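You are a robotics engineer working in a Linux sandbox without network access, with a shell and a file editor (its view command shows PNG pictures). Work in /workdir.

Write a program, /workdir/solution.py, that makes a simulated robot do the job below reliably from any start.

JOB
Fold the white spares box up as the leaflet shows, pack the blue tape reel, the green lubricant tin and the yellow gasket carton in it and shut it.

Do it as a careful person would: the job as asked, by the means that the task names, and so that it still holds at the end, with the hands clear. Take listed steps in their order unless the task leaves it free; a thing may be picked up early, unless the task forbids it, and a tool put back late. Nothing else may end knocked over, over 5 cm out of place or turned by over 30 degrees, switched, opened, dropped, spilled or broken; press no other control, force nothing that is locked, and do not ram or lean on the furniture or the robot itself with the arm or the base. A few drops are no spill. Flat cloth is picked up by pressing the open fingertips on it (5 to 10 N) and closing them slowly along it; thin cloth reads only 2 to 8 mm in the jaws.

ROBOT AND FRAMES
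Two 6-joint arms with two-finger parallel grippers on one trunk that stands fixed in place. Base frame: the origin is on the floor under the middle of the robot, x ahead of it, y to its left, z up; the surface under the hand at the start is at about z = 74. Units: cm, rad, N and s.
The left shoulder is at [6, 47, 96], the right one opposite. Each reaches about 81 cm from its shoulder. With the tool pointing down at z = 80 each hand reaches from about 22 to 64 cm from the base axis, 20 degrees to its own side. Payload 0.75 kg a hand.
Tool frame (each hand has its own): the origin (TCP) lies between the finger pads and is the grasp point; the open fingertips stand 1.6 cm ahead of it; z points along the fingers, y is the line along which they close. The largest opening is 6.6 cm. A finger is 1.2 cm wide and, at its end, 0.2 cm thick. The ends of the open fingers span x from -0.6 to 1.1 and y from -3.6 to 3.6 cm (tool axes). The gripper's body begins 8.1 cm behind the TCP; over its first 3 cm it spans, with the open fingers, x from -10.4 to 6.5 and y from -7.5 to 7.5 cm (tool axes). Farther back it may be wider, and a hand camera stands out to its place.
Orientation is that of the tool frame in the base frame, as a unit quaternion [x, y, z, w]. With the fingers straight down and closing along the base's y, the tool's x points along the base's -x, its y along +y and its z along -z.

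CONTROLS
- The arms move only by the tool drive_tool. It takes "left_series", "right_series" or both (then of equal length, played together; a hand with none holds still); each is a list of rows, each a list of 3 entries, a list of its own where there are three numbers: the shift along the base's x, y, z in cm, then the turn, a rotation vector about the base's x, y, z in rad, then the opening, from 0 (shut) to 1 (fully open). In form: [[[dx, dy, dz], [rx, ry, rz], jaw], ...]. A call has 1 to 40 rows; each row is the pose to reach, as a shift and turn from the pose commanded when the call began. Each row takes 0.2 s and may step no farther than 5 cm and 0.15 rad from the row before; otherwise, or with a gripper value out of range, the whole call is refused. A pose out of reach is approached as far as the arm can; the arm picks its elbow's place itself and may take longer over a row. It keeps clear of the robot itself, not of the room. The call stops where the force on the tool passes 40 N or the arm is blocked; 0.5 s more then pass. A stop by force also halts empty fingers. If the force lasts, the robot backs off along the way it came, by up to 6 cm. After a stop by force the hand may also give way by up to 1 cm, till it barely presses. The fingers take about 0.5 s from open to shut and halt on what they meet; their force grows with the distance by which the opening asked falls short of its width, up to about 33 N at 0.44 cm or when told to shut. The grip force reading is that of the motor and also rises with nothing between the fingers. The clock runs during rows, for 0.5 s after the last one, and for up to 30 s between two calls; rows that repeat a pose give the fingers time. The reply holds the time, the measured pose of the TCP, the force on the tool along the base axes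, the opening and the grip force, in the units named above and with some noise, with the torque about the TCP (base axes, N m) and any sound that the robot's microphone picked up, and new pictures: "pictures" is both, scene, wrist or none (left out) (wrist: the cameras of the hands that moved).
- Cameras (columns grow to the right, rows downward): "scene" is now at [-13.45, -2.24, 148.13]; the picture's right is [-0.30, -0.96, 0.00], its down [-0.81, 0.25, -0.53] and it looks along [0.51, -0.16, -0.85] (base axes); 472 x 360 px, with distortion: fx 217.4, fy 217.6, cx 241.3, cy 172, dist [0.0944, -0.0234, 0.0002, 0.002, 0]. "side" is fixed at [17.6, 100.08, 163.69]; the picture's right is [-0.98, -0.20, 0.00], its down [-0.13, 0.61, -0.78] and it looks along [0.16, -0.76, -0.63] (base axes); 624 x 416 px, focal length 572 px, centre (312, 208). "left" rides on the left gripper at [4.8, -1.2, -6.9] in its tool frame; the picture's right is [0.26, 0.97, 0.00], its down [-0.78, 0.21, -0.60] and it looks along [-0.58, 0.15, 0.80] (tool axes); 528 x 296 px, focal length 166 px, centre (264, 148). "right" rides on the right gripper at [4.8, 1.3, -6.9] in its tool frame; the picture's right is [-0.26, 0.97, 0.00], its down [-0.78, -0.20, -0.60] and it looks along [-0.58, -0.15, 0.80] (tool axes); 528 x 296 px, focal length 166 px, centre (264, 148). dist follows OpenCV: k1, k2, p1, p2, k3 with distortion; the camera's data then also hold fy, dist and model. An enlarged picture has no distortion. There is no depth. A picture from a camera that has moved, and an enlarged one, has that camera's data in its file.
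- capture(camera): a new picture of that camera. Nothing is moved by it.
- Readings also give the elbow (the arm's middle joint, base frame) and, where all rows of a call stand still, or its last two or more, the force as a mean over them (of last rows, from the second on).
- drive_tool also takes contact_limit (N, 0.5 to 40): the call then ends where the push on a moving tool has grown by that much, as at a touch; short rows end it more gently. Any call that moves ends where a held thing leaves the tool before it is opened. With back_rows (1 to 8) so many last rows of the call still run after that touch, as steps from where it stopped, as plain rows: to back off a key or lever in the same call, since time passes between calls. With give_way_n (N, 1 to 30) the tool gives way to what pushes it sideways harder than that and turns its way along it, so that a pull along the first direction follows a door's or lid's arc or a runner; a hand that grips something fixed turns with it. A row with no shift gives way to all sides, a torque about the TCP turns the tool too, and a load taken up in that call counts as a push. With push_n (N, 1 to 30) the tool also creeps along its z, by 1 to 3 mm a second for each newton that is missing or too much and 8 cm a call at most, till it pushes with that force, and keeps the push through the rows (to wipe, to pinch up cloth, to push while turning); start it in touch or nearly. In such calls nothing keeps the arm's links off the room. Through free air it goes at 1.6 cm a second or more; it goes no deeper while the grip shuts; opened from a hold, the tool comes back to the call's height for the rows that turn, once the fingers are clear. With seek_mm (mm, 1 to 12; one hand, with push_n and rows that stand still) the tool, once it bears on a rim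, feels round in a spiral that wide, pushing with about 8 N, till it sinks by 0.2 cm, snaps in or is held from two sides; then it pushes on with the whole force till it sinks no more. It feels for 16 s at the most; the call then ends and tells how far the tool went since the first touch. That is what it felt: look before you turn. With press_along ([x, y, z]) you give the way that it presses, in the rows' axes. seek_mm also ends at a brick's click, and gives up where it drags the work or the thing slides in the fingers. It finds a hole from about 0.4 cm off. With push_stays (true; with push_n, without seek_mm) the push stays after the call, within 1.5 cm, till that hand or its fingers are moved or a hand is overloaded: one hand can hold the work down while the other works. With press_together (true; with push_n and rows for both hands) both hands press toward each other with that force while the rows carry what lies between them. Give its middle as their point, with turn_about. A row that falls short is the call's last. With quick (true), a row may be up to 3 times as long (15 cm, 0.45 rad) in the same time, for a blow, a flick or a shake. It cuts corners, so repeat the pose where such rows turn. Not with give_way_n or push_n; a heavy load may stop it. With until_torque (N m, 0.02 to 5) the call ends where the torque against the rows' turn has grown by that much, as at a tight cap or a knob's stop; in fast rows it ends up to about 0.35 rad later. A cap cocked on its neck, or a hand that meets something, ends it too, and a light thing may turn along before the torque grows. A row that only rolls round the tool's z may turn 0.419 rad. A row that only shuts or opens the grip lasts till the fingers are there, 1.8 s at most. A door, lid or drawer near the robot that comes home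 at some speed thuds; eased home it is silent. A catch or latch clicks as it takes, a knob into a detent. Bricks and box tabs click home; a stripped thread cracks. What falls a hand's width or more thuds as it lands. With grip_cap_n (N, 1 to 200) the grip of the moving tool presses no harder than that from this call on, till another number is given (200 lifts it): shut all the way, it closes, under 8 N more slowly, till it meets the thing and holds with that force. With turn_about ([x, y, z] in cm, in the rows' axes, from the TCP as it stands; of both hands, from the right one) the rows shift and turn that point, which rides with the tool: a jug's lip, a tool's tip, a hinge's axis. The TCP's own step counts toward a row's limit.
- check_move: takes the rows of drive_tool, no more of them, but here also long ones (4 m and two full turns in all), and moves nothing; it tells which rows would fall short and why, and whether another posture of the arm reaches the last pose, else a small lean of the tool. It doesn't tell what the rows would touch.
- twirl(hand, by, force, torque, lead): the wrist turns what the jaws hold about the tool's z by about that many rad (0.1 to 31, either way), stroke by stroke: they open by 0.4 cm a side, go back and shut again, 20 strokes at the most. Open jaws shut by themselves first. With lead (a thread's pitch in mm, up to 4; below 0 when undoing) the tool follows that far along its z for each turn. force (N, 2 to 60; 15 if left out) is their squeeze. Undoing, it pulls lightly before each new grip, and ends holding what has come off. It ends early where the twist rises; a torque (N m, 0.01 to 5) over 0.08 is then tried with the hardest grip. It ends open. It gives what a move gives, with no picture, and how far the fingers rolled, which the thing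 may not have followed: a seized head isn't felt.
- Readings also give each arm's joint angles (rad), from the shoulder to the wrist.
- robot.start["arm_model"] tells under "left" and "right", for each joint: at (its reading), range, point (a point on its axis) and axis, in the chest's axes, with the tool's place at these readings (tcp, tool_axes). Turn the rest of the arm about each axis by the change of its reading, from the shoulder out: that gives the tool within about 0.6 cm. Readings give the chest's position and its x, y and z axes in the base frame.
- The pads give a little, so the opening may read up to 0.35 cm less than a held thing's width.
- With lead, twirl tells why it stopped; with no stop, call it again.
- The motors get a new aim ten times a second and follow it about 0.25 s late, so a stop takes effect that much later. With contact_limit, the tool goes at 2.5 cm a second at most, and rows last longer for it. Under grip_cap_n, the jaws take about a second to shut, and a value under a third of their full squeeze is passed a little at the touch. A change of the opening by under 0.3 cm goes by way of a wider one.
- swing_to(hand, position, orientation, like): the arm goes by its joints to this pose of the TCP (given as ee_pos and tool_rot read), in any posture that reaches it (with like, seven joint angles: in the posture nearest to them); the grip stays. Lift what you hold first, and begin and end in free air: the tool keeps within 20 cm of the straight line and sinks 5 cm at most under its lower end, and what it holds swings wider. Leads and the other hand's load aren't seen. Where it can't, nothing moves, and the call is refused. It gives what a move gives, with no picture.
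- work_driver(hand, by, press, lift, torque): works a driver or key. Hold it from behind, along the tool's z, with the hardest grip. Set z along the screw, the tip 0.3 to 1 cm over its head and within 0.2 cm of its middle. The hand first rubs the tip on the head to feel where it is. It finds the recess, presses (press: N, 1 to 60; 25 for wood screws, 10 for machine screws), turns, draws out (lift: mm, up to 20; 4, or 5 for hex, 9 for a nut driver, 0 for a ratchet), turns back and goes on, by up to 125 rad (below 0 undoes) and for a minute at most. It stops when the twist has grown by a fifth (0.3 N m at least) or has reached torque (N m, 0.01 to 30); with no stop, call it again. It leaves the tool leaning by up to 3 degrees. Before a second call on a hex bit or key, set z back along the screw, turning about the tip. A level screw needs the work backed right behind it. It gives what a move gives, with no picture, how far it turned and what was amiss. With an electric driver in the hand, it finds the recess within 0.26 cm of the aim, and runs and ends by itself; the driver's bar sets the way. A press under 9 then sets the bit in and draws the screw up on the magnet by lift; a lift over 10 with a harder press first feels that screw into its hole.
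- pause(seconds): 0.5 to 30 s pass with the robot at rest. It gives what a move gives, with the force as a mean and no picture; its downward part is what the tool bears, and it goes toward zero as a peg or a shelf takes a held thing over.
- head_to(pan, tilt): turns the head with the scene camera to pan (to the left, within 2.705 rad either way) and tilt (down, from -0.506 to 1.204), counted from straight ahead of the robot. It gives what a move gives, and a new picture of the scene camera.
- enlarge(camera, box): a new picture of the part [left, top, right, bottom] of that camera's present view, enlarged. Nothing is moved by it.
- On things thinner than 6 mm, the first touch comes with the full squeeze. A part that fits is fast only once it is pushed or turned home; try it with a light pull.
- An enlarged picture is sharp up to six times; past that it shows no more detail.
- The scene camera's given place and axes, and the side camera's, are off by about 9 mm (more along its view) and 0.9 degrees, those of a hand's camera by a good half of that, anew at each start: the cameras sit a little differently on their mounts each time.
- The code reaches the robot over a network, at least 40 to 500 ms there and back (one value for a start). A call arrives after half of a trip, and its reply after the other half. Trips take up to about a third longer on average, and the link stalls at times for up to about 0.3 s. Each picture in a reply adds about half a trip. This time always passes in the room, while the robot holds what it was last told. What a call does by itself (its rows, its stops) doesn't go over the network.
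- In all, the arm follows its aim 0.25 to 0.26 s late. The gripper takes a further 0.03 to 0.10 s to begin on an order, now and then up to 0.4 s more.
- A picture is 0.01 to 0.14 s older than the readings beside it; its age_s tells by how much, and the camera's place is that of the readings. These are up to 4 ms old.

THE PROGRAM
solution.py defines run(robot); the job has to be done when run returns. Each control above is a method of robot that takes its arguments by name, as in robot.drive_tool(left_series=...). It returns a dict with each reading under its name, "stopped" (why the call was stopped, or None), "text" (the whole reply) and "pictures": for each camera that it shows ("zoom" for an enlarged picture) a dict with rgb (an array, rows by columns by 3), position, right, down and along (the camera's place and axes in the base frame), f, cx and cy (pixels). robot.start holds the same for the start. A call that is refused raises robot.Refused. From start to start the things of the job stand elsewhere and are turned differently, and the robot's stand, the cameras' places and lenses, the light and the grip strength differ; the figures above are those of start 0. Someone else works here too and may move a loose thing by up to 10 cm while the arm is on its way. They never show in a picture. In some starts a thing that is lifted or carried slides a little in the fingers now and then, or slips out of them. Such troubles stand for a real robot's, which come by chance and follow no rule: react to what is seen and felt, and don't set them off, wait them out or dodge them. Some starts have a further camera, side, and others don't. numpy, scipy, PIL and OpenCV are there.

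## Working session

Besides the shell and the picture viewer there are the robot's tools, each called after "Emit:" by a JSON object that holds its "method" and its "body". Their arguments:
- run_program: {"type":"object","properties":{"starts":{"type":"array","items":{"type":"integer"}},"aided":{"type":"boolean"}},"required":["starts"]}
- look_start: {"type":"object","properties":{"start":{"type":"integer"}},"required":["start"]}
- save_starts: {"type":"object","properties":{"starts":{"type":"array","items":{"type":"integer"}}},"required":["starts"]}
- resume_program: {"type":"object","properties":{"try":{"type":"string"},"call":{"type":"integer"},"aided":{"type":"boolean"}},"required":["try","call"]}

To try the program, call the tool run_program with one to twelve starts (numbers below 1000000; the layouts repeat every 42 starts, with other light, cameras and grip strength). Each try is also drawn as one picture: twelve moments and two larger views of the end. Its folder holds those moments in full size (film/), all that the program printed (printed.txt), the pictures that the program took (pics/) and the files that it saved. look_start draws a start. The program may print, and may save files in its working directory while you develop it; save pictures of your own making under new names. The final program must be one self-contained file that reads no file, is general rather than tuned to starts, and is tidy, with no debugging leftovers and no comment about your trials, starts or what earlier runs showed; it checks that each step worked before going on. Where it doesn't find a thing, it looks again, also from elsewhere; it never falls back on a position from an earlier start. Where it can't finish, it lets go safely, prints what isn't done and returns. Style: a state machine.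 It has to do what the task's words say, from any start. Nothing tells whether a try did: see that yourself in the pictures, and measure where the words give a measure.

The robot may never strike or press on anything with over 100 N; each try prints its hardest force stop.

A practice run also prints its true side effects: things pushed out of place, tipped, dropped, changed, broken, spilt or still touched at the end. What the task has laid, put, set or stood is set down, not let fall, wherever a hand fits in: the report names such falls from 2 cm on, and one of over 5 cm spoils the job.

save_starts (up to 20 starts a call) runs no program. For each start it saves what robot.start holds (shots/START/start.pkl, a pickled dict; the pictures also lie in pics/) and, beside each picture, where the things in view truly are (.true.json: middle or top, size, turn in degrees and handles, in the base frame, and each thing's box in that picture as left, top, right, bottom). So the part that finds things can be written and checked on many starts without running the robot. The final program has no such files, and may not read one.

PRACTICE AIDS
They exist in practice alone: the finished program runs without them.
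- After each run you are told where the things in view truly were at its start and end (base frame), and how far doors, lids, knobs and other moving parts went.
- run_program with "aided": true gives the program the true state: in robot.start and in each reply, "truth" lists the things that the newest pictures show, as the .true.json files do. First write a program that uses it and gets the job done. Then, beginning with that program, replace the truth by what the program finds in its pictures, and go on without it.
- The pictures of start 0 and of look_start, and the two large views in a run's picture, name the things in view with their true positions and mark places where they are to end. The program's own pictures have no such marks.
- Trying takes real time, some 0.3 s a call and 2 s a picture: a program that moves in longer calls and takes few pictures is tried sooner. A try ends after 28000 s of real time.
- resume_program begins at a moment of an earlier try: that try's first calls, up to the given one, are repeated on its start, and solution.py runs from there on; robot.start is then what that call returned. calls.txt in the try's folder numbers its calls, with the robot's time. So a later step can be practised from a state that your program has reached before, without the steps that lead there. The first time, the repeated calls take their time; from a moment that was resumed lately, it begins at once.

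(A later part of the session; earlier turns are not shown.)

```bash
cd /workdir; cat src/head.py src/vision.py src/work.py
```

```text
"""Folds the white spares box, packs three things in it and shuts it. Units: cm, degrees for creases, else rad."""
from collections import Counter
from contextlib import suppress
from copy import copy
from functools import cache, partial
from itertools import product

import cv2
import numpy as np
from scipy.spatial import cKDTree
from scipy.spatial.transform import Rotation as Rot

TABLE = 74.0
HANDS = ('left', 'right')
TIP = np.array([0.3, 0.0, 1.6])      # the middle of the fingertips, from the TCP in tool axes
OPENING = 6.6
U, V, UP = np.eye(3)


class Failed(Exception):
    """A step that could not be done."""


def turn(rotvec):
    return cv2.Rodrigues(np.array(rotvec, float))[0]


def rotvec(R):
    return Rot.from_matrix(R).as_rotvec()


def unit(v):
    v = np.array(v, float)
    return v / np.linalg.norm(v)


def axes(z, x):
    """The tool's axes with the fingers along z and the hand camera's side toward x."""
    z = unit(z)
    x = unit(np.array(x, float) - z * np.dot(x, z))
    return np.c_[x, np.cross(z, x), z]


def lean(degrees, toward):
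    """The direction that leans so far from straight down toward a level direction."""
    t = np.radians(degrees)
    return np.r_[unit(toward[:2]) * np.sin(t), -np.cos(t)]
# ---------------------------------------------------------------- the card model
# Box frame: origin on the table under the middle of the base, u to the right, v toward the lid, w up.
CARD = 0.28


def mirror(points):
    return [(-u, v) for u, v in points][::-1]


def both(points):
    return points + mirror(points)


_SIDE = [(9.15, -5.57), (13.52, -5.57), (13.52, 5.57), (9.15, 5.57)]
_EAR_B = [(9.42, 5.57), (13.37, 5.57), (13.37, 8.55), (12.32, 10.56), (9.42, 10.56)]
_EAR_F = [(9.42, -5.57), (9.42, -11.09), (12.32, -11.09), (13.37, -9.1), (13.37, -5.57)]
_WING = [(8.7, 10.8), (9.3, 10.9), (10.0, 11.3), (11.0, 12.45), (12.25, 14.6), (12.25, 18.92), (8.7, 20.27)]
# name: (parent, a point of the crease, its axis, outline)
PANELS = {
    'base': (None, (0, 0), (1, 0), both([(9.15, -5.91), (9.15, 5.91)])),
    'sideR': ('base', (9.15, 0), (0, -1), _SIDE),
    'sideL': ('base', (-9.15, 0), (0, 1), mirror(_SIDE)),
    'earBR': ('sideR', (11, 5.57), (1, 0), _EAR_B),
    'earBL': ('sideL', (-11, 5.57), (1, 0), mirror(_EAR_B)),
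    'earFR': ('sideR', (11, -5.57), (-1, 0), _EAR_F),
    'earFL': ('sideL', (-11, -5.57), (-1, 0), mirror(_EAR_F)),
    'front': ('base', (0, -5.91), (-1, 0), both([(9.3, -10.22), (9.3, -5.91)])),
    'top': ('front', (0, -10.22), (-1, 0), both([(8.9, -10.88), (8.9, -10.22)])),
    'inner': ('top', (0, -10.88), (-1, 0), both([(8.7, -14.92), (8.9, -10.88)])),
    'back': ('base', (0, 5.91), (1, 0), both([(9.15, 5.91), (9.15, 10.22)])),
    'lid': ('back', (0, 10.22), (1, 0), both([(8.8, 10.22), (8.8, 21.0)])),
    'wingR': ('lid', (8.7, 15), (0, -1), _WING),
    'wingL': ('lid', (-8.7, 15), (0, 1), mirror(_WING)),
    'flap': ('lid', (0, 21.0), (1, 0), both([(8.2, 21.0), (7.1, 24.45)])),
}
NAMES = list(PANELS)
HINGES = NAMES[1:]


def lineage(name):
    return [] if name == 'base' else lineage(PANELS[name][0]) + [name]


def panel_frames(angles):
    """For each panel the turn and shift that carry its flat points to the folded box; 'tilt' tips it over its back crease."""
    R, pivot = turn([-np.radians(angles.get('tilt', 0.0)), 0, 0]), np.array([*PANELS['back'][1], CARD / 2])
    frames = {'base': (R, pivot - R @ pivot)}
    for name in HINGES:
        parent, point, axis, _ = PANELS[name]
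        R0, t0 = frames[parent]
        pivot = np.array([*point, CARD / 2])
        R = turn(np.array([*axis, 0.0]) * np.radians(angles.get(name, 0.0)))
        frames[name] = (R0 @ R, t0 + R0 @ (pivot - R @ pivot))
    return frames


def folded(angles, name, u, v, w=CARD / 2):
    R, t = panel_frames(angles)[name]
    return R @ np.array([u, v, w]) + t


def _outline_samples(spacing=0.5):
    rows = []
    for k, name in enumerate(NAMES):
        poly = np.array(PANELS[name][3], float)
        for a, b in zip(poly, np.roll(poly, -1, 0)):
            length = np.linalg.norm(b - a)
            n = int(length / spacing)
            for s in (np.arange(n) + 0.5) / max(n, 1):
                p, d = a + s * (b - a), (b - a) / length
                if name == 'inner' and p[1] < -14.9 and 3.1 < abs(p[0]) < 6.9:
                    if not 3.7 < abs(p[0]) < 6.3:
                        continue
                    p = p - [0, 0.33]
                rows.append([k, *p, *d])
    return np.array(rows)


def _half_planes(name):
    poly = cv2.convexHull(np.array(PANELS[name][3], np.float32))[:, 0].astype(float)
    d = np.roll(poly, -1, 0) - poly
    normal = np.c_[d[:, 1], -d[:, 0]] / np.linalg.norm(d, axis=1)[:, None]
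    return normal, np.sum(normal * poly, 1)


SAMPLES = _outline_samples()
HALF_PLANES = [_half_planes(name) for name in NAMES]
MOVED_BY = np.array([[h in lineage(name) for h in HINGES] for name in NAMES])


def ray_hits(frames, eye, points):
    """Per point and panel, where the ray from the eye meets it (1 is at the point); inf where it misses."""
    out = np.full((len(points), len(NAMES)), np.inf)
    for k, name in enumerate(NAMES):
        R, t = frames[name]
        e, d = R.T @ (eye - t), (points - eye) @ R
        s = (CARD / 2 - e[2]) / np.where(np.abs(d[:, 2]) < 1e-9, 1e-9, d[:, 2])
        normal, offset = HALF_PLANES[k]
        inside = np.all((e[:2] + s[:, None] * d[:, :2]) @ normal.T < offset + 0.05, 1) & (s > 0)
        out[inside, k] = s[inside]
    return out


# ---------------------------------------------------------------- cameras
class View:
    """A picture with its camera. A fit may move the camera about `pivot`, as far as `slack` (cm, rad) allows."""

    def __init__(self, pic, slack=(1e-3, 1e-5), pivot=None):
        self.rgb = np.asarray(pic['rgb'])
        self.R = Rot.from_matrix(np.c_[pic['right'], pic['down'], pic['along']]).as_matrix()
        self.eye = np.array(pic['position'], float)
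        self.f = np.array([pic['f'], pic.get('fy', pic['f'])])
        self.c = np.array([pic['cx'], pic['cy']]) - 0.5
        self.dist = pic.get('dist')
        self.slack = slack
        self.pivot = self.eye.copy() if pivot is None else np.array(pivot, float)
        self.twist = np.zeros(6)
        log = np.log(self.rgb.astype(np.float32) + 6)
        self.light = cv2.GaussianBlur((log[..., 1] + log[..., 2]) / 2, (0, 0), 0.7)
        self.brown = cv2.GaussianBlur(log[..., 0] - log[..., 2], (0, 0), 1.0)
        self.white = np.percentile(self.light[::2, ::2], 97)
        self.tint = np.median(self.brown[self.light > self.white - 0.35])
        robot = ((self.light < self.white - 1.0) & (self.brown < self.tint + 0.2)).astype(np.uint8)
        robot = cv2.morphologyEx(robot, cv2.MORPH_OPEN, np.ones((7, 7), np.uint8))
        self.hidden = cv2.dilate(robot, np.ones((5, 5), np.uint8)).astype(np.float32)

    def hues(self):
        """How much redder than green and greener than blue each pixel is, beyond the picture's own cast."""
        log = cv2.GaussianBlur(np.log(self.rgb.astype(np.float32) + 6), (0, 0), 0.6)
        red, yellow = log[..., 0] - log[..., 1], log[..., 1] - log[..., 2]
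        pale = (np.abs(red - 0.02) < 0.12) & (np.abs(yellow - 0.07) < 0.15) & (self.rgb.min(2) > 90) & (self.rgb.max(2) < 250)
        return (red - np.median(red[pale]), yellow - np.median(yellow[pale])) if pale.sum() > 300 else (red - 0.02, yellow - 0.07)

    def pose(self):
        R = turn(self.twist[3:])
        return R @ self.R, self.pivot + self.twist[:3] + R @ (self.eye - self.pivot)

    def project(self, points):
        R, eye = self.pose()
        d = (np.asarray(points, float) - eye) @ R
        z = np.maximum(d[..., 2], 1e-3)
        x, y = d[..., 0] / z, d[..., 1] / z
        if self.dist is not None:
            k1, k2, p1, p2, k3 = self.dist
            r = np.minimum(x * x + y * y, 3.0)
            g = 1 + r * (k1 + r * (k2 + r * k3))
            x, y = x * g + 2 * p1 * x * y + p2 * (r + 2 * x * x), y * g + p1 * (r + 2 * y * y) + 2 * p2 * x * y
        return np.stack([x, y], -1) * self.f + self.c

    def sample(self, image, px):
        px = px.astype(np.float32)
        return cv2.remap(image, px[..., 0], px[..., 1], cv2.INTER_LINEAR, borderMode=cv2.BORDER_REPLICATE)

    def inside(self, px, margin=2):
        h, w = self.rgb.shape[:2]
        return (px[..., 0] > margin) & (px[..., 0] < w - 1 - margin) & (px[..., 1] > margin) & (px[..., 1] < h - 1 - margin)


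class Box:
    """Where the box is (R, origin) and how far each crease is folded (degrees)."""

    def __init__(self, origin, yaw, angles=None):
        self.origin = np.array(origin, float)
        self.R = turn([0, 0, yaw])
        self.angles = dict.fromkeys(HINGES + ['tilt'], 0.0)
        self.angles.update(angles or {})

    def copy(self):
        other = Box(self.origin, 0, self.angles)
        other.R = self.R.copy()
        return other

    def at(self, x, y, yaw, tilt=0.0):
        """The same box somewhere else (turn and tilt in degrees)."""
        return Box([x, y, self.origin[2]], np.radians(yaw), {**self.angles, 'tilt': tilt})

    @property
    def spot(self):
        return np.r_[self.origin[:2], np.degrees(self.yaw), self.angles['tilt']]

    @property
    def yaw(self):
        return np.arctan2(self.R[1, 0], self.R[0, 0])

    def world(self, p):
        return np.asarray(p, float) @ self.R.T + self.origin

    def local(self, p):
        return (np.asarray(p, float) - self.origin) @ self.R

    def holds(self, place):
        """Whether this place lies over the base."""
        return bool(np.all(np.abs(self.local(place)[:2]) < [9.0, 5.8]))

    def outline(self, **angles):
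        """Points along all edges and creases, in the base frame."""
        frames = panel_frames({**self.angles, **angles})
        points = SAMPLES[::2]
        R, t = (np.array([frames[n][i] for n in NAMES])[points[:, 0].astype(int)] for i in (0, 1))
        return self.world(np.einsum('nij,nj->ni', R, np.c_[points[:, 1:3], np.full(len(points), CARD / 2)]) + t)


def visible_edges(box, view):
    """The outline points that the view shows: panel, place, pixel, outward pixel normal, and whether table lies beyond."""
    frames = panel_frames(box.angles)
    eye = box.local(view.pose()[1])
    k = SAMPLES[:, 0].astype(int)
    R = np.array([frames[n][0] for n in NAMES])[k]
    t = np.array([frames[n][1] for n in NAMES])[k]
    mid = np.einsum('nij,nj->ni', R, np.c_[SAMPLES[:, 1:3], np.full(len(k), CARD / 2)]) + t
    along = np.einsum('nij,nj->ni', R[:, :, :2], SAMPLES[:, 3:5])
    ray = eye - mid
    ray /= np.linalg.norm(ray, axis=1)[:, None]
    facing = np.sum(R[:, :, 2] * ray, 1)
    point = mid + R[:, :, 2] * (np.sign(facing) * CARD / 2)[:, None]
    out = np.cross(along, ray) * np.sign(facing)[:, None]
    out /= np.linalg.norm(out, axis=1)[:, None] + 1e-9
    rows = np.arange(len(k))
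    span = np.linalg.norm(eye - mid, axis=1)
    hits = ray_hits(frames, eye, mid - 0.1 * out)
    hits[rows, k] = np.inf
    seen = (hits.min(1) > 1 - 0.12 / span) & (np.abs(facing) > 0.15)
    beyond = (ray_hits(frames, eye, mid + 0.45 * out).min(1) - 1) * span
    near = (ray_hits(frames, eye, mid + 0.15 * out).min(1) - 1) * span
    table = np.isinf(beyond) & np.isinf(near)
    seen &= table | (np.minimum(beyond, near) > 1.2)
    world = box.world(point)
    px = view.project(world)
    normal = view.project(box.world(point + 0.05 * out)) - px
    tangent = view.project(box.world(point + 0.05 * along)) - px
    tangent /= np.linalg.norm(tangent, axis=1)[:, None] + 1e-9
    normal -= tangent * np.sum(normal * tangent, 1)[:, None]
    normal /= np.linalg.norm(normal, axis=1)[:, None] + 1e-9
    seen &= view.inside(px) & ((world - view.pose()[1]) @ view.pose()[0][:, 2] > 2)
    seen &= view.sample(view.hidden, px[None])[0] < 0.5
    return k[seen], world[seen], px[seen], normal[seen], table[seen]


def edge_scores(view, px, normal, table, steps):
    """How much each step along the normal looks like the card's edge (0 to 1)."""
    pad = 4
    s = np.arange(steps[0] - pad, steps[-1] + pad + 1)
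    line = px[:, None] + s[None, :, None] * normal[:, None]
    light, brown = view.sample(view.light, line), view.sample(view.brown, line)
    n = len(steps)

    def at(a, d):
        return a[:, pad + d:pad + d + n]

    drop = at(light, -1) - at(light, 1)
    wide = at(light, -3) - at(light, 3)
    browner = np.maximum(at(brown, 3), at(brown, 4)) - at(brown, -3)
    on_table = np.clip(wide / 0.4, 0, 1) * np.clip((browner - 0.08) / 0.15, 0, 1) * np.clip(drop / 0.3, 0, 1)
    pale = np.minimum(at(light, -4), at(light, 4)) > view.white - 0.95
    on_card = 0.6 * np.clip((np.abs(drop) - 0.02) / 0.1, 0, 1) * pale * (np.abs(browner) < 0.25)
    strength = np.where(table[:, None], drop, np.abs(drop))
    left, right = np.roll(strength, 1, 1), np.roll(strength, -1, 1)
    peak = (strength >= left) & (strength > right)
    peak[:, [0, -1]] = False
    shift = np.clip(0.5 * (left - right) / np.minimum(left + right - 2 * strength, -1e-6), -0.5, 0.5)
    score = np.where(table[:, None], on_table, on_card) * peak * view.inside(line[:, pad:pad + n])
    return score, steps + shift


def fit(box, views, pose_slack=(1e-3, 1e-3, 1e-3, 1e-5, 1e-5, 1e-5), angle_slack=None, reach=1.5, rounds=14):
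    """Moves the box, its creases and the cameras till the model's edges lie on those in the pictures.

    Returns the share of the edge points that found an edge, their number, and the covariance of the unknowns."""
    free = list(angle_slack or {})
    nb = 6 + len(free)
    sigma = np.concatenate([pose_slack, np.radians([angle_slack[h] for h in free])]
                           + [np.repeat(v.slack, 3) if len(v.slack) == 2 else v.slack for v in views])
    x = np.concatenate([np.zeros(nb)] + [v.twist for v in views])
    columns = [HINGES.index(h) for h in free]
    for step in range(rounds):
        width = max(reach * 0.68 ** step, 0.03)
        H, g = np.diag(1 / sigma ** 2), -x / sigma ** 2
        frames = panel_frames(box.angles)
        found = total = 0
        for i, view in enumerate(views):
            k, world, px, normal, table = visible_edges(box, view)
            if len(k) == 0:
                continue
            grad = np.stack([np.sum((view.project(world + 0.01 * e) - px) * normal, 1) for e in np.eye(3)], 1) / 0.01
            spread = np.maximum(width * np.linalg.norm(grad, axis=1), 0.7)
            far = int(min(3 * spread.max(), 70)) + 2
            score, offset = edge_scores(view, px, normal, table, np.arange(-far, far + 1))
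            like = score * np.exp(-0.5 * (offset / spread[:, None]) ** 2)
            mass = like.sum(1)
            residual = (like * offset).sum(1) / (mass + 1e-9)
            weight = mass / (mass + 0.15) / (spread ** 2 + 0.5) * 0.4
            J = np.zeros((len(k), len(x)))
            J[:, :3], J[:, 3:6] = grad, np.cross(world - box.origin, grad)
            for j, h in enumerate(free):
                R, t = frames[h]
                pivot, axis = box.world(R @ [*PANELS[h][1], CARD / 2] + t), box.R @ R @ [*PANELS[h][2], 0]
                J[:, 6 + j] = np.cross(world - pivot, grad) @ axis * MOVED_BY[k, columns[j]]
            c = nb + 6 * i
            J[:, c:c + 3], J[:, c + 3:c + 6] = -grad, -np.cross(world - view.pivot - view.twist[:3], grad)
            H += J.T @ (J * weight[:, None])
            g += J.T @ (weight * residual)
            found += np.sum(mass > 0.2)
            total += len(k)
        d = np.linalg.solve(H, g)
        x += d
        box.origin = box.origin + d[:3]
        box.R = turn(d[3:6]) @ box.R
        for j, h in enumerate(free):
            box.angles[h] += np.degrees(d[6 + j])
        for i, view in enumerate(views):
            view.twist = x[nb + 6 * i:nb + 6 * i + 6].copy()
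    return found / max(total, 1), found, np.linalg.inv(H)


# ---------------------------------------------------------------- working at the box
TOO_DEAR = 25.0


def straddle(out, tilt, side, sway=0, swing=0):
    """Tool axes with the finger on this side of the tool toward `out`, and higher than the other by the tilt.

    The hand sways about the line of the tips and swings about the upright (degrees)."""
    t, s, w = np.radians([tilt, sway, swing])
    y = out * np.cos(t) + UP * np.sin(t)
    z = turn(y * s) @ (out * np.sin(t) - UP * np.cos(t))
    return turn(UP * w) @ np.c_[np.cross(side * y, z), side * y, z]


def finger_at(point, R, finger, width=OPENING):
    """The pose in which the fingertip on this side is at the point."""
    return point - finger * width / 2 * R[:, 1], R


def back_off(pose, by):
    return pose[0] - by * pose[1][:, 2], pose[1]


def raised(pose, by):
    return pose[0] + by * UP, pose[1]


class Bench:
    """The robot together with what it knows of the box. Places are in the box frame unless named otherwise."""

    def __init__(self, robot):
        self.robot = robot
        self.rig = Rig(robot)
        self.left, self.right = (self.rig.arms[h] for h in HANDS)
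        self.box = self.cal = self.scene = self.clutter = None
        self.things, self.unsure, self.stale = things(), {}, False

    def rest(self, arm):
        side = 1 if arm is self.left else -1
        return arm.posture(np.array([31, 41 * side, 102.0]), axes(-UP, [-0.6, side, 0]))

    def park(self, *arms):
        for arm in arms or (self.left, self.right):
            if np.abs(arm.goal - self.rest(arm)).max() > 0.15:
                self.travel(arm, self.rest(arm), OPENING)

    def enlarge(self, points, margin=10):
        px = self.scene.project(points)
        size = np.array(self.scene.rgb.shape[1::-1])
        low, high = np.clip(px.min(0) - margin, 0, size - 20), np.clip(px.max(0) + margin, 20, size)
        return self.robot.enlarge(camera='scene', box=[int(v) for v in (*low, *high)])['pictures']['zoom']

    def calibrate(self):
        rig = self.rig
        self.park()
        self.scene = View(rig.take(self.robot.head_to(pan=0.25, tilt=0.95))['pictures']['scene'])
        self.box, score = find_blank(self.scene)
        outline = np.c_[SAMPLES[:, 1:3], np.zeros(len(SAMPLES))]
        self.cal = cal = Calibration(rig, self.box, self.enlarge(self.box.world(outline)))
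        cal.refine([0])
        for arm in rig.arms.values():
            mounts = []
            for q in cal.postures(arm, 5):
                rig.follow(arm, [q], step=3.5, hold=1, pictures='wrist')
                cal.add(arm, rig.reply['pictures'][arm.hand])
                if len(mounts) < 2:
                    pic = self.robot.enlarge(camera=arm.hand, box=[164, 60, 364, 172])['pictures']['zoom']
                    mount, share = camera_on_fingers(arm, pic)
                    if share > 0.85:
                        mounts.append(mount)
                        cal.fingers[arm.hand] = np.mean(mounts, 0)
                cal.refine([len(cal.shots) - 1])
            self.park(arm)
        report = cal.refine()
        print(report)  #dev

    # -- poses in the box frame
    def pose(self, tip, R=None):
        return self.box.world(tip), None if R is None else self.box.R @ R

    def tip(self, arm, finger=0):
        return self.box.local(arm.finger(finger))

    def other(self, arm):
        return self.right if arm is self.left else self.left

    def gap(self, points, but=None):
        """How far points of the base frame are from the clutter and from the things that lie outside the box."""
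        if self.clutter is None:
            return np.full(len(points), np.inf)
        others = [thing for thing in self.things if thing is not but and thing.place is not None and not thing.inside]
        return np.min([thing.gap(points) for thing in others + [self.clutter]], 0)

    def card_cost(self, *boxes):
        """What it costs to have the box lie like this, near the clutter or the robot's stand."""
        points = np.vstack([box.outline() for box in boxes])
        stand = np.maximum(points[:, 0] - STAND_EDGE + 2.0, TABLE + 3.0 - points[:, 2])
        return np.exp((1.2 - min(self.gap(points).min(), stand.min())) / 0.6)

    def hand_cost(self, poses, card, shape=HAND):
        """What it costs to have the hand in these poses, near the table, the stand, the clutter or the card's points."""
        poses = [self.pose(*pose) for pose in poses]
        around = self.gap(np.vstack([tip + shape @ R.T for tip, R in poses])).min()
        return np.exp((1.0 - min(around + 0.3, *(min(clearance(*pose), block_gap(card, pose)) for pose in poses))) / 0.35)

    def arm_cost(self, arm, poses):
        """How badly the arm would do with these poses, and its postures in them."""
        path = [arm.posture(*self.pose(*poses[0]))]
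        for pose in poses[1:]:
            path.append(None if path[-1] is None else arm.solve(*self.pose(*pose), path[-1]))
        if path[-1] is None:
            return np.inf, None
        q = np.array(path)
        margins = np.abs(arm.limits - q[..., None]).min(2) / [0.05, 0.06, 0.1, 0.2, 0.1, 0.3]
        costs = (3 * np.exp(-margins).sum(1) + np.exp((0.65 - q[:, 2]) / 0.15) + np.exp((0.3 - np.abs(q[:, 4])) / 0.1)
                 + (q[:, 3] / 2) ** 2)
        return costs.max() + 0.5 * np.abs(np.diff(q[:, 3])).sum(), q

    def rank(self, options, card, count=1, shape=HAND):
        """The cheapest of the options (cost, arm, poses, choice), each as (cost, arm, poses, choice, postures)."""
        options = sorted(((cost + self.hand_cost(poses, card, shape), *rest, poses, choice) for cost, *rest, poses, choice in options),
                         key=lambda o: o[0])
        best = []
        for cost, arm, poses, choice in options:
            if cost > (best[-1][0] if len(best) == count else TOO_DEAR):
                break
            more, path = self.arm_cost(arm, poses)
            if cost + more < TOO_DEAR:
                best = sorted(best + [(cost + more, arm, poses, choice, path)], key=lambda o: o[0])[:count]
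        return best

    def arm_gap(self, arm, q, width, other_q, other_width):
        """How far two arms in these postures stay apart."""
        a, b = arm.forward(q), self.other(arm).forward(other_q)
        forearms = [np.linspace(m[2][2], m[2][4], 9) for m in (a, b)]
        return min(hand_gap(a[:2], width, b[:2], other_width), block_gap(forearms[0], b[:2]) - 4, block_gap(forearms[1], a[:2]) - 4,
                   np.linalg.norm(forearms[0][:, None] - forearms[1], axis=2).min() - 8)

    def room(self, arm, q, width, card):
        """How far the arm in this posture stays from everything."""
        other, pose = self.other(arm), arm.forward(q)[:2]
        return min(clearance(*pose), block_gap(card, pose, np.vstack([BLOCKS, finger_blocks(width)])), pose[0][2] - TABLE - 2.5,
                   self.gap(pose[0] + HAND @ pose[1].T).min(), self.arm_gap(arm, q, width, other.q, other.width))

    def travel(self, arm, q, width=None):
        """Goes by the joints to a posture in free air, by way of higher ones if need be."""
        width = arm.jaw * OPENING if width is None else width
        card = self.box.outline() if self.box else np.zeros((1, 3))
        wide = max(width, arm.width)

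        def lifted(posture, by):
            return posture - by * np.array([0, 0.02, 0, 0, 0, 0])

        ways = [[q]] + [[lifted(arm.goal, by), lifted(q, by), q] for by in (5, 10, 18)]
        ways += [[lifted(arm.goal, by), self.rest(arm), lifted(q, by), q] for by in (0, 10)]
        needed = min(1.5, self.room(arm, q, wide, card) - 0.3, self.room(arm, arm.goal, wide, card) - 0.3)
        best = (-np.inf, None)
        for way in ways:
            stops = [arm.goal] + way
            room = min(self.room(arm, p, wide, card) for a, b in zip(stops, stops[1:])
                       for p in np.linspace(a, b, int(np.abs(b - a).max() / 0.1) + 2))
            best = max(best, (room, way), key=lambda b: b[0])
            if room >= needed:
                break
        if best[0] < 0.8: print('   travel via', len(best[1]), round(best[0], 1), round(needed, 1))  #dev
        stopped = self.rig.follow(arm, best[1], step=3.5, width=width, push=np.zeros(3), hold=1)
        self.rig.anchor(arm)
        if stopped:
            raise Failed(f'the {arm.hand} hand met something on its way')

    def go(self, arm, *poses, **options):
        return self.rig.move(arm, *[self.pose(*pose) for pose in poses], **options)

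    def trace(self, arm, poses, widths=None, pushes=None, **options):
        """Goes through poses that lie close together, each with its opening and push."""
        path = [arm.goal]
        for pose in poses:
            path.append(self.rig.line(arm, [self.pose(*pose)], path[-1])[-1])
        return self.rig.follow(arm, path[1:], width=widths, push=None if pushes is None else pushes @ self.box.R.T, **options)

    def together(self, *moves):
        """Takes each (arm, pose, push) a short way at the same time."""
        return self.rig.play({arm: self.rig.rows(arm, self.rig.line(arm, [self.pose(*pose)]), arm.jaw * OPENING, self.box.R @ push, 0.5)
                              for arm, pose, push in moves})

    def bear(self, arm, force, finger=0, **options):
        return self.rig.bear(arm, self.box.R @ np.array(force, float), finger, **options)

    def leave(self, arm, by=6.0):
        """Draws the hand back along its fingers and up."""
        self.rig.anchor(arm)
        self.rig.move(arm, (arm.tip + 0.5 * UP - 0.5 * arm.R[:, 2], None), (arm.tip + by * (0.6 * UP - 0.7 * arm.R[:, 2]), None),
                      step=2, push=np.zeros(3))
```

```bash
cd /workdir; sed -n 263,292p src/steps.py; cat src/arm.py src/dbg.py
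```

```text
        self.rig.anchor(arm)
        self.trace(arm, poses[-2:7:-1] + [grasp(self.box.angles[side], angle / 2, *choice[1:])], step=1.5)
        self.rig.grip(arm, 2.0)
        self.leave(arm)
        self.leave(other)

    def stroke(self, out, stops, holds, offsets, what, unsure, keys, sways=(0, 8, -8, 16, -16), last=None, against=3, **angles):
        """Leads one hand through stops in the plane across a crease, while the other one holds the card."""
        def pose(stop, offset, side, sway):
            finger, place, slant, width, _ = stop
            return finger_at(place + offset * np.cross(UP, out), straddle(out, -slant, side, sway), finger * side, width)

        options = [(0.1 * abs(offset) + (sway / 15) ** 2, arm, [pose(stops[i], offset, side, sway) for i in (0, 1, *keys, -1)], (offset, side, sway))
                   for offset, arm, side, sway in product(offsets, (self.left, self.right), (1, -1), sways)]
        arm, poses, choice, hold = yield from self.pair(options, stops[keys[-1]][3], holds, self.box.outline(**angles), what, -1)
        other, side = self.other(arm), choice[1]
        self.unsure.update(unsure)
        self.park(arm)
        self.hold(other, *hold, -against * out)
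        was = self.tip(other, hold[2])
        self.approach(arm, poses[1], stops[1][3], poses[0])
        self.rig.grip(arm, stops[1][3], grip_cap_n=200)
        for stop in stops[2:last]:
            self.box.origin[:2] += (self.box.R @ (self.tip(other, hold[2]) - was))[:2]
            self.rig.anchor(arm)
            arm.pushing = stop[0] * side
            if self.trace(arm, [pose(stop, *choice)], stop[3], stop[4]):
                raise Failed(f'it took too much force to {what}')
            print(np.array(stop[1][1:]).round(1), self.tip(arm, -side)[1:].round(1), self.tip(arm, side)[1:].round(1), (self.box.R.T @ arm.force).round(), end=''); self.peek((0, -6, 3), 12)  #dev
        return arm, lambda stop: pose(stop, *choice)


# ---------------------------------------------------------------- arms
JOINTS = [0, 1, 3, 4, 5, 6]
STIFFNESS = np.array([43, 265, 227, 10.4, 37, 10.4]) * 100      # of the joints, N cm / rad
FRICTION = np.array([4, 10, 6, 3, 2.4, 5.5]) / 1000             # how far a moving joint trails its command, rad
WEIGHT, WEIGHT_BACK = 9.3, 20.6                                 # the hand sags under this load, so far behind its tips


class Arm:
    """One arm: its kinematics, what was last commanded, and how its readings differ from the truth."""

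    def __init__(self, start, hand):
        model = start['arm_model'][hand]
        chest, origin = np.array(start['chest axes']).T, np.array(start['chest position'])
        self.hand = hand
        self.home = np.array(model['at'])[JOINTS]
        self.limits = np.array(model['range'])[JOINTS] + [0.04, -0.04]
        self.points = np.array(model['point'])[JOINTS] @ chest.T + origin
        self.axes = np.array([unit(chest @ a) for a in np.array(model['axis'])[JOINTS]])
        self.R0 = Rot.from_matrix(chest @ np.array(model['tool_axes']).T).as_matrix()
        self.p0 = chest @ model['tcp'] + origin + self.R0 @ TIP
        self.offsets = np.zeros(6)      # true joint angles less their readings
        self.mount = np.zeros(6)        # true hand camera less its given place, in tool axes
        self.read(start)
        self.jaw = min(1.0, self.width / OPENING)
        self.restart()

    def read(self, reply):
        self.q = np.array(reply[self.hand + '_joint angles'])[JOINTS] + self.offsets
        self.width = reply[self.hand + '_gripper_width']
        self.force = np.array(reply.get(self.hand + '_mean force', reply[self.hand + '_wrist_force']))
        self.tip, self.R = self.forward(self.q)[:2]

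    def restart(self):
        """Begins anew from the measured pose, in which the hand is taken to bear on nothing."""
        self.goal = self.q.copy()
        self.trail = np.zeros(6)
        self.push, self.pushing = np.zeros(3), 0
        self.sent = self.command(self.q)

    def torques(self, q, force, at):
        return self.jacobian(q).T @ np.r_[force, np.cross(self.forward(q)[1] @ at, force)]

    def command(self, q, width=0.0):
        """The joint angles to command, so that the hand is at the true posture q and the finger `pushing` pushes."""
        load = self.torques(q, self.push, [0, self.pushing * width / 2, 0]) + self.torques(q, [0, 0, WEIGHT], [0, 0, -WEIGHT_BACK])
        return q - self.offsets + self.trail * FRICTION + load / STIFFNESS

    def advance(self, q):
        self.trail = np.clip(self.trail + (q - self.goal) / 0.002, -1, 1)
        self.goal = q.copy()

    def forward(self, q):
        """Fingertip place, tool axes, and the joints' places and axes."""
        R, t, points, dirs = np.eye(3), np.zeros(3), [], []
        for point, axis, angle in zip(self.points, self.axes, q - self.home):
            points.append(R @ point + t)
            dirs.append(R @ axis)
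            step = turn(axis * angle)
            t, R = t + R @ (point - step @ point), R @ step
        return R @ self.p0 + t, R @ self.R0, np.array(points), np.array(dirs)

    def jacobian(self, q):
        tip, _, points, dirs = self.forward(q)
        return np.r_[np.cross(dirs, tip - points).T, dirs.T]

    def solve(self, tip, R, seed):
        """Joint angles near the seed for this pose, or None."""
        q = np.array(seed, float)
        for _ in range(50):
            p, S, points, dirs = self.forward(q)
            error = np.r_[tip - p, 20 * rotvec(R @ S.T)]
            if np.linalg.norm(error) < 0.02:
                return q
            J = np.r_[np.cross(dirs, p - points).T, 20 * dirs.T]
            step = np.linalg.solve(J.T @ J + 0.5 * np.eye(6), J.T @ error)
            q = np.clip(q + step * min(1, 0.4 / np.abs(step).max()), *self.limits.T)
        return None

    def posture(self, tip, R):
        """Joint angles for this pose with the elbow up and the forearm rolled least, or None."""
        wrist = tip - R[:, 2] * np.linalg.norm(self.p0 - self.points[4]) - self.points[1]
        if np.linalg.norm(wrist) > 60.0:
            return None
        was = self.points[4] - self.points[1]
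        seed = np.array([0, 0.6, 1.3, 0, 1.0, 0])
        seed[0] = self.home[0] + self.axes[0, 2] * (np.arctan2(wrist[1], wrist[0]) - np.arctan2(was[1], was[0]))
        S, dirs = self.forward(seed)[1::2]
        x = S.T @ R[:, 0]
        seed[5] = np.clip(np.arctan2(x[1], x[0]) * np.sign(dirs[5] @ S[:, 2]), -2.9, 2.9)
        return self.solve(tip, R, seed)

    def finger(self, side):
        """The tip of the finger on the tool's +y (1) or -y (-1) side."""
        return self.tip + side * self.width / 2 * self.R[:, 1]

    def view(self, pic, q=None, slack=(0.12, 0.005), offsets=None):
        """The hand camera's picture, placed where the camera truly is."""
        q = self.q if q is None else q
        tip, R = self.forward(q)[:2]
        read_tip, read_R = self.forward(q - self.offsets)[:2]
        view = View(pic, slack, tip)
        mount = turn(self.mount[3:])
        view.R = R @ mount @ read_R.T @ view.R
        view.eye = tip + R @ (self.mount[:3] + mount @ read_R.T @ (view.eye - read_tip))
        return view


class Rig:
    """Both arms. Moves are given as true joint angles."""

    def __init__(self, robot):
        self.robot = robot
        self.arms = {hand: Arm(robot.start, hand) for hand in HANDS}
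        self.reply, self.clicks = robot.start, 0

    def take(self, reply):
        self.reply = reply
        self.clicks += sum(line.count('click') for line in reply.get('text', '').splitlines() if line.startswith('heard'))
        for arm in self.arms.values():
            arm.read(reply)
        return reply

    def play(self, series, **options):
        """Plays {arm: [(joint angles to command, jaw), ...]}; returns why it was stopped, or None."""
        count = max(len(rows) for rows in series.values())
        for first in range(0, count, 40):
            for arm, rows in series.items():
                rows = (rows + rows[-1:] * count)[first:min(first + 40, count)]
                tip0, R0 = arm.forward(arm.sent)[:2]
                out = []
                for q, jaw in rows:
                    tip, R = arm.forward(q)[:2]
                    shift = tip - tip0 - (R - R0) @ TIP
                    out.append([shift.tolist(), rotvec(R @ R0.T).tolist(), float(np.clip(jaw, 0, 1))])
                options[arm.hand + '_series'] = out
                arm.sent, arm.jaw = rows[-1][0].copy(), rows[-1][1]
            stopped = self.take(self.robot.drive_tool(**options))['stopped']
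            if 'approached as far' in self.reply['text']:
                for arm in series:
                    arm.sent = arm.command(arm.q, arm.width)
            if stopped:
                for arm in self.arms.values():
                    if arm in series or 'force' in stopped:
                        arm.restart()
                return stopped
        return None

    def rows(self, arm, path, widths, pushes, step, hold=0):
        """Rows (joint angles to command, jaw) through true postures, none much longer than `step`."""
        def split(q0, q1, size):
            (p0, R0), (p1, R1) = arm.forward(q0)[:2], arm.forward(q1)[:2]
            n = int(np.ceil(max(np.linalg.norm(p1 - p0) / size, np.linalg.norm(rotvec(R1 @ R0.T)) / min(0.11, 0.06 * size),
                                np.abs(q1 - q0).max() / min(0.1, 0.06 * size), 1)))
            return [q0 + (q1 - q0) * i / n for i in range(1, n + 1)]

        rows = [(arm.sent, arm.jaw)]
        for waypoint, width, arm.push in zip(path, np.broadcast_to(widths, len(path)), np.broadcast_to(pushes, (len(path), 3))):
            commands, was = [rows[-1][0]], rows[-1][1] * OPENING
            for q in split(arm.goal, waypoint, step):
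                arm.advance(q)
                commands += split(commands[-1], arm.command(q, width or arm.width), step + 0.5)
            stages = max(1, int(abs(width - was) / 0.5))      # the jaw is quicker than the arm, so it follows in stages
            shares = np.floor(np.linspace(0, stages, len(commands))[1:]) / stages
            rows += [(c, (was + share * (width - was)) / OPENING) for c, share in zip(commands[1:], shares)]
        return rows[1:] + rows[-1:] * hold

    def line(self, arm, poses, seed=None):
        """True joint angles along straight lines through these (tip, R); R may be None to keep it."""
        q = arm.goal if seed is None else seed
        out = []
        for tip, R in poses:
            p0, R0 = arm.forward(q)[:2]
            R = R0 if R is None else R
            spin = rotvec(R @ R0.T)
            n = int(np.ceil(max(np.linalg.norm(tip - p0) / 2.0, np.linalg.norm(spin) / 0.1, 1)))
            for i in range(1, n + 1):
                q = arm.solve(p0 + (tip - p0) * i / n, turn(spin * i / n) @ R0, q)
                if q is None:
                    raise Failed(f'the {arm.hand} hand cannot reach {np.round(tip, 1)}')
                out.append(q)
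        return out

    def follow(self, arm, path, step=1.0, width=None, push=None, hold=0, **options):
        """Goes through true joint angles; the opening to ask and the push are one for all or one for each."""
        rows = self.rows(arm, path, arm.jaw * OPENING if width is None else width, arm.push if push is None else push, step, hold)
        return self.play({arm: rows}, **options)

    def move(self, arm, *poses, **options):
        return self.follow(arm, self.line(arm, poses), **options)

    def shift(self, arm, by, **options):
        return self.move(arm, (arm.forward(arm.goal)[0] + by, None), **options)

    def anchor(self, arm):
        """Takes the measured posture for the goal of the command that stands."""
        arm.goal = arm.q.copy()
        arm.sent = arm.command(arm.q, arm.width)

    def settle(self, arm, within=0.12, tries=3):
        """Leads the command on till the fingertips are at their goal."""
        goal = arm.goal
        tip, R = arm.forward(goal)[:2]
        for _ in range(tries):
            if max(np.linalg.norm(tip - arm.tip), 8 * np.linalg.norm(rotvec(R @ arm.R.T))) < within:
                return True
            self.anchor(arm)
            self.follow(arm, [goal])
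        return False

    def grip(self, arm, width, hold=1, **options):
        return self.follow(arm, [arm.goal], width=width, hold=hold, **options)

    def bear(self, arm, force, finger=0, **options):
        """Lets the fingertips, or the one on this side, push with this force where they are."""
        arm.trail = np.clip(arm.trail + arm.torques(arm.goal, force - arm.push, np.zeros(3)) / STIFFNESS / FRICTION, -1, 1)
        arm.push, arm.pushing = np.array(force, float), finger
        return self.follow(arm, [arm.goal], **options)


import pickle, os, sys, time, builtins, traceback
np.set_printoptions(precision=2,suppress=True,linewidth=200)
RESUME=None; QUIET=True; STOP=None; VISION=False; WRIST=True; SHOW=False
_log=[]
def print(*a,**k):
    if not _log: _log.append(open('log.txt','w'))
    builtins.print(*a,**k,file=_log[0],flush=True)
def save(o,n): pickle.dump(o,open(n+'.pkl','wb'))
def truth(r):
    t=r.get('truth') or []
    return {x['name']:x for x in (t['things'] if isinstance(t,dict) else t)}
SHORT={'back wall':'back','left back ear':'earBL','right back ear':'earBR','left front ear':'earFL','right front ear':'earFR','left side':'sideL','right side':'sideR','lid':'lid','left lid wing':'wingL','right lid wing':'wingR','front wall':'front','wall top':'top','inner wall':'inner','lid flap':'flap'}
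def hinges(T): return {SHORT[n[17:]]:t for n,t in T.items() if 'now' in t and 'spares' in n}
def true_box(T,angles,z):
    t=T['white spares box']; A=dict(angles); H=hinges(T); A.update({k:h['now'] for k,h in H.items()})
    ax=[np.arctan2(x['axis'][1],x['axis'][0])-np.arctan2(*PANELS[k][2][::-1]) for k,x in H.items() if k in('back','front','lid','flap')+(('sideL','sideR') if t['tilt']<10 else ())]
    yaw=np.angle(np.mean(np.exp(1j*np.array(ax)))) if ax else np.radians(t['yaw'])
    A['tilt']=A['back'] if t['tilt']>12 else 0
    b=Box([0,0,z],yaw,A); b.origin[:2]=(t['centre']-b.R@folded(A,'base',0,0))[:2]
    return b
class Dev(Job):
    watch=(); off=None
    def calibrate(s):
        s.cams={k:{a:(b if a!='rgb' else b[...,:0]) for a,b in v.items()} for k,v in s.robot.start['pictures'].items()}; s.shown={}; s.now={}
        Job.calibrate(s)
        T=s.robot.T
        if T: s.off=(s.box.origin-true_box(T,{},0).origin)*[1,1,0]
        print('box',s.off,s.box.origin,np.degrees(s.box.yaw).round(1),'side' in s.cams)
    def log(s,a,m=''):
        print(m,a.hand[0],*([s.tip(a,-1),s.tip(a,1)] if a.width>0.7 else [s.tip(a)]),'goal',s.box.local(a.forward(a.goal)[0]),'F',(s.box.R.T@a.force).round(0),'w',a.width,'ff',s.rig.reply[a.hand+'_finger_force'])
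    def check(s,t):
        x=s.robot.T.get(t.name)
        print('   thing',t.name,t.place,t.misfits,*([] if x is None or t.place is None else ['err',(t.place-x['centre']-s.off)[:2],0 if t.round else round((np.degrees(t.yaw)-x['yaw']+90)%180-90),'local',s.box.local(t.place)]))
    def see(s,at=(0,0,2),rad=16,cam='side'):
        v=View({**s.cams[cam],'rgb':np.zeros(s.cams[cam]['rgb'].shape[:2]+(3,),np.uint8)}) if cam=='side' else s.scene
        P=s.box.world(at); q=v.project(P); w=v.f[0]*rad/((P-v.eye)@v.R[:,2]); H,W=v.rgb.shape[:2]; h=w*H/W
        x=np.clip(q[0],w,W-w); y=np.clip(q[1],h,H-h)
        r=s.robot.enlarge(camera=cam,box=[int(x-w),int(y-h),int(x+w),int(y+h)]); s.tell(truth(r)); return r
    def tell(s,T):
        b=T.get('white spares box'); now={k:h['now'] for k,h in hinges(T).items()}; s.now.update(now)
        if T: print('   see',s.robot.n,b and (b['centre'],b['yaw'],b['tilt']),' '.join(f'{k} {now[k]:.0f}' for k in HINGES if k in now and (k in s.unsure or abs(now[k]-s.shown.get(k,0))>2.5)))
        s.shown.update({k:v for k,v in now.items() if abs(v-s.shown.get(k,0))>2.5})
    def peek(s,at=(0,0,2),rad=17):
        if not QUIET: s.see(at,rad,'side' if 'side' in s.cams else 'scene')
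    def look(s):
        before=(s.box.copy(),dict(s.unsure)); s.park(); s.robot.T={}; n=s.robot.n
        if VISION: Job.look(s)
        else:
            P=s.box.world([[u,v,w] for u in(-17,17) for v in (-18,28) for w in (0,8)]); s.enlarge(P,0)
        if WRIST:
            for a in (s.left,s.right): s.capture(a)
        T=s.robot.T; s.unsure=before[1]; s.tell(T); s.unsure={}; s.stale=False
        tb=true_box(T,{**before[0].angles,**s.now},s.box.origin[2]) if 'white spares box' in T else None
        if tb: tb.origin+=s.off
        pack=lambda b:b and (b.origin,b.yaw,b.angles)
        save(dict(n=n,before=pack(before[0]),unsure=before[1],true=pack(tb),got=pack(s.box),listed=list(hinges(T)),scene=s.cal.scene,arms=[(a.q,a.offsets,a.mount) for a in (s.left,s.right)],T=T),f'look{n:04d}')
        if tb and VISION:
            e=s.box.spot-tb.spot; e[2]=(e[2]+180)%360-180; bad={k:round(s.box.angles[k]-tb.angles[k]) for k in hinges(T) if abs(s.box.angles[k]-tb.angles[k])>3}
            gross=np.abs(e/[0.8,0.8,4,12]).max()>1 or max(map(abs,bad.values()),default=0)>15
            print('   VISION','GROSS' if gross else 'err',e,bad)
            if gross and VISION=='rescue': s.box=tb
        elif tb: s.box=tb
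    def turn(s,state):
        print(f'== {state} call {s.robot.n} t {s.rig.reply["time"]:.0f} real {time.time()-s.robot.t0:.0f} spot',s.box.spot.round(1))
        if s.clutter is not None and not os.path.exists('base.pkl'): save((s.clutter,s.zone,s.scene),'base')
        if s.cal: s.cal.shots=[]
        keep=s.robot,s.clutter,getattr(s,'zone',None),s.scene,s.rig.reply
        s.robot=s.rig.robot=s.clutter=s.zone=s.scene=None; s.rig.reply={k:v for k,v in keep[4].items() if k!='pictures'}
        col=[t.colour for t in s.things]
        for t in s.things: t.colour=None
        save((s,state),f'ck{keep[0].n:04d}')
        for t,c in zip(s.things,col): t.colour=c
        s.robot,s.clutter,s.zone,s.scene,s.rig.reply=keep; s.rig.robot=s.robot
        if STOP and STOP(s,state): s.finish(state,{}); raise Halt()
    def finish(s,state,turns):
        builtins.print(state,'real',round(time.time()-s.robot.t0),' '.join(f'{k}{v}' for k,v in turns.items()))
class Halt(Exception): pass
class Tap:
    def __init__(s,robot,n=0): s.r=robot; s.n=n; s.start=robot.start; s.Refused=robot.Refused; s.T=truth(robot.start); s.t0=time.time()
    def __getattr__(s,k):
        f=getattr(s.r,k)
        def g(**a):
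            s.n+=1; r=f(**a); s.T.update(truth(r))
            for l in r.get('text','').split('\n'):
                if k!='check_move' and any(w in l for w in ('sound','hear','click','thud','short','reach','meet')): print('   SOUND',s.n,l[:200])
            if r.get('stopped'): print('   STOP',s.n,r['stopped'][:110])
            return r
        return g
def register():
    import types
    m=sys.modules['sol']=types.ModuleType('sol')
    for k,v in list(globals().items()):
        if isinstance(v,type) and v.__module__ in (__name__,'sol'): v.__module__='sol'; setattr(m,k,v)
def begin(robot):
    register()
    if RESUME is None: return Dev(Tap(robot)),'survey'
    d,n=RESUME; d='/workdir/runs/'+d
    b,state=pickle.load(open(f'{d}/ck{n:04d}.pkl','rb')); b.clutter,b.zone,b.scene=pickle.load(open(d+'/base.pkl','rb'))
    for t,f in zip(b.things,things()): t.colour=f.colour
    b.robot=b.rig.robot=Tap(robot,n); b.rig.take(robot.start); b.stale=True
    for a in (b.left,b.right): b.rig.anchor(a)
    return b,state
_run=run
def run(robot):
    try: _run(robot)
    except Halt: pass
    except Exception:
        print(traceback.format_exc()); builtins.print('CRASH',traceback.format_exc()[-300:])
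```

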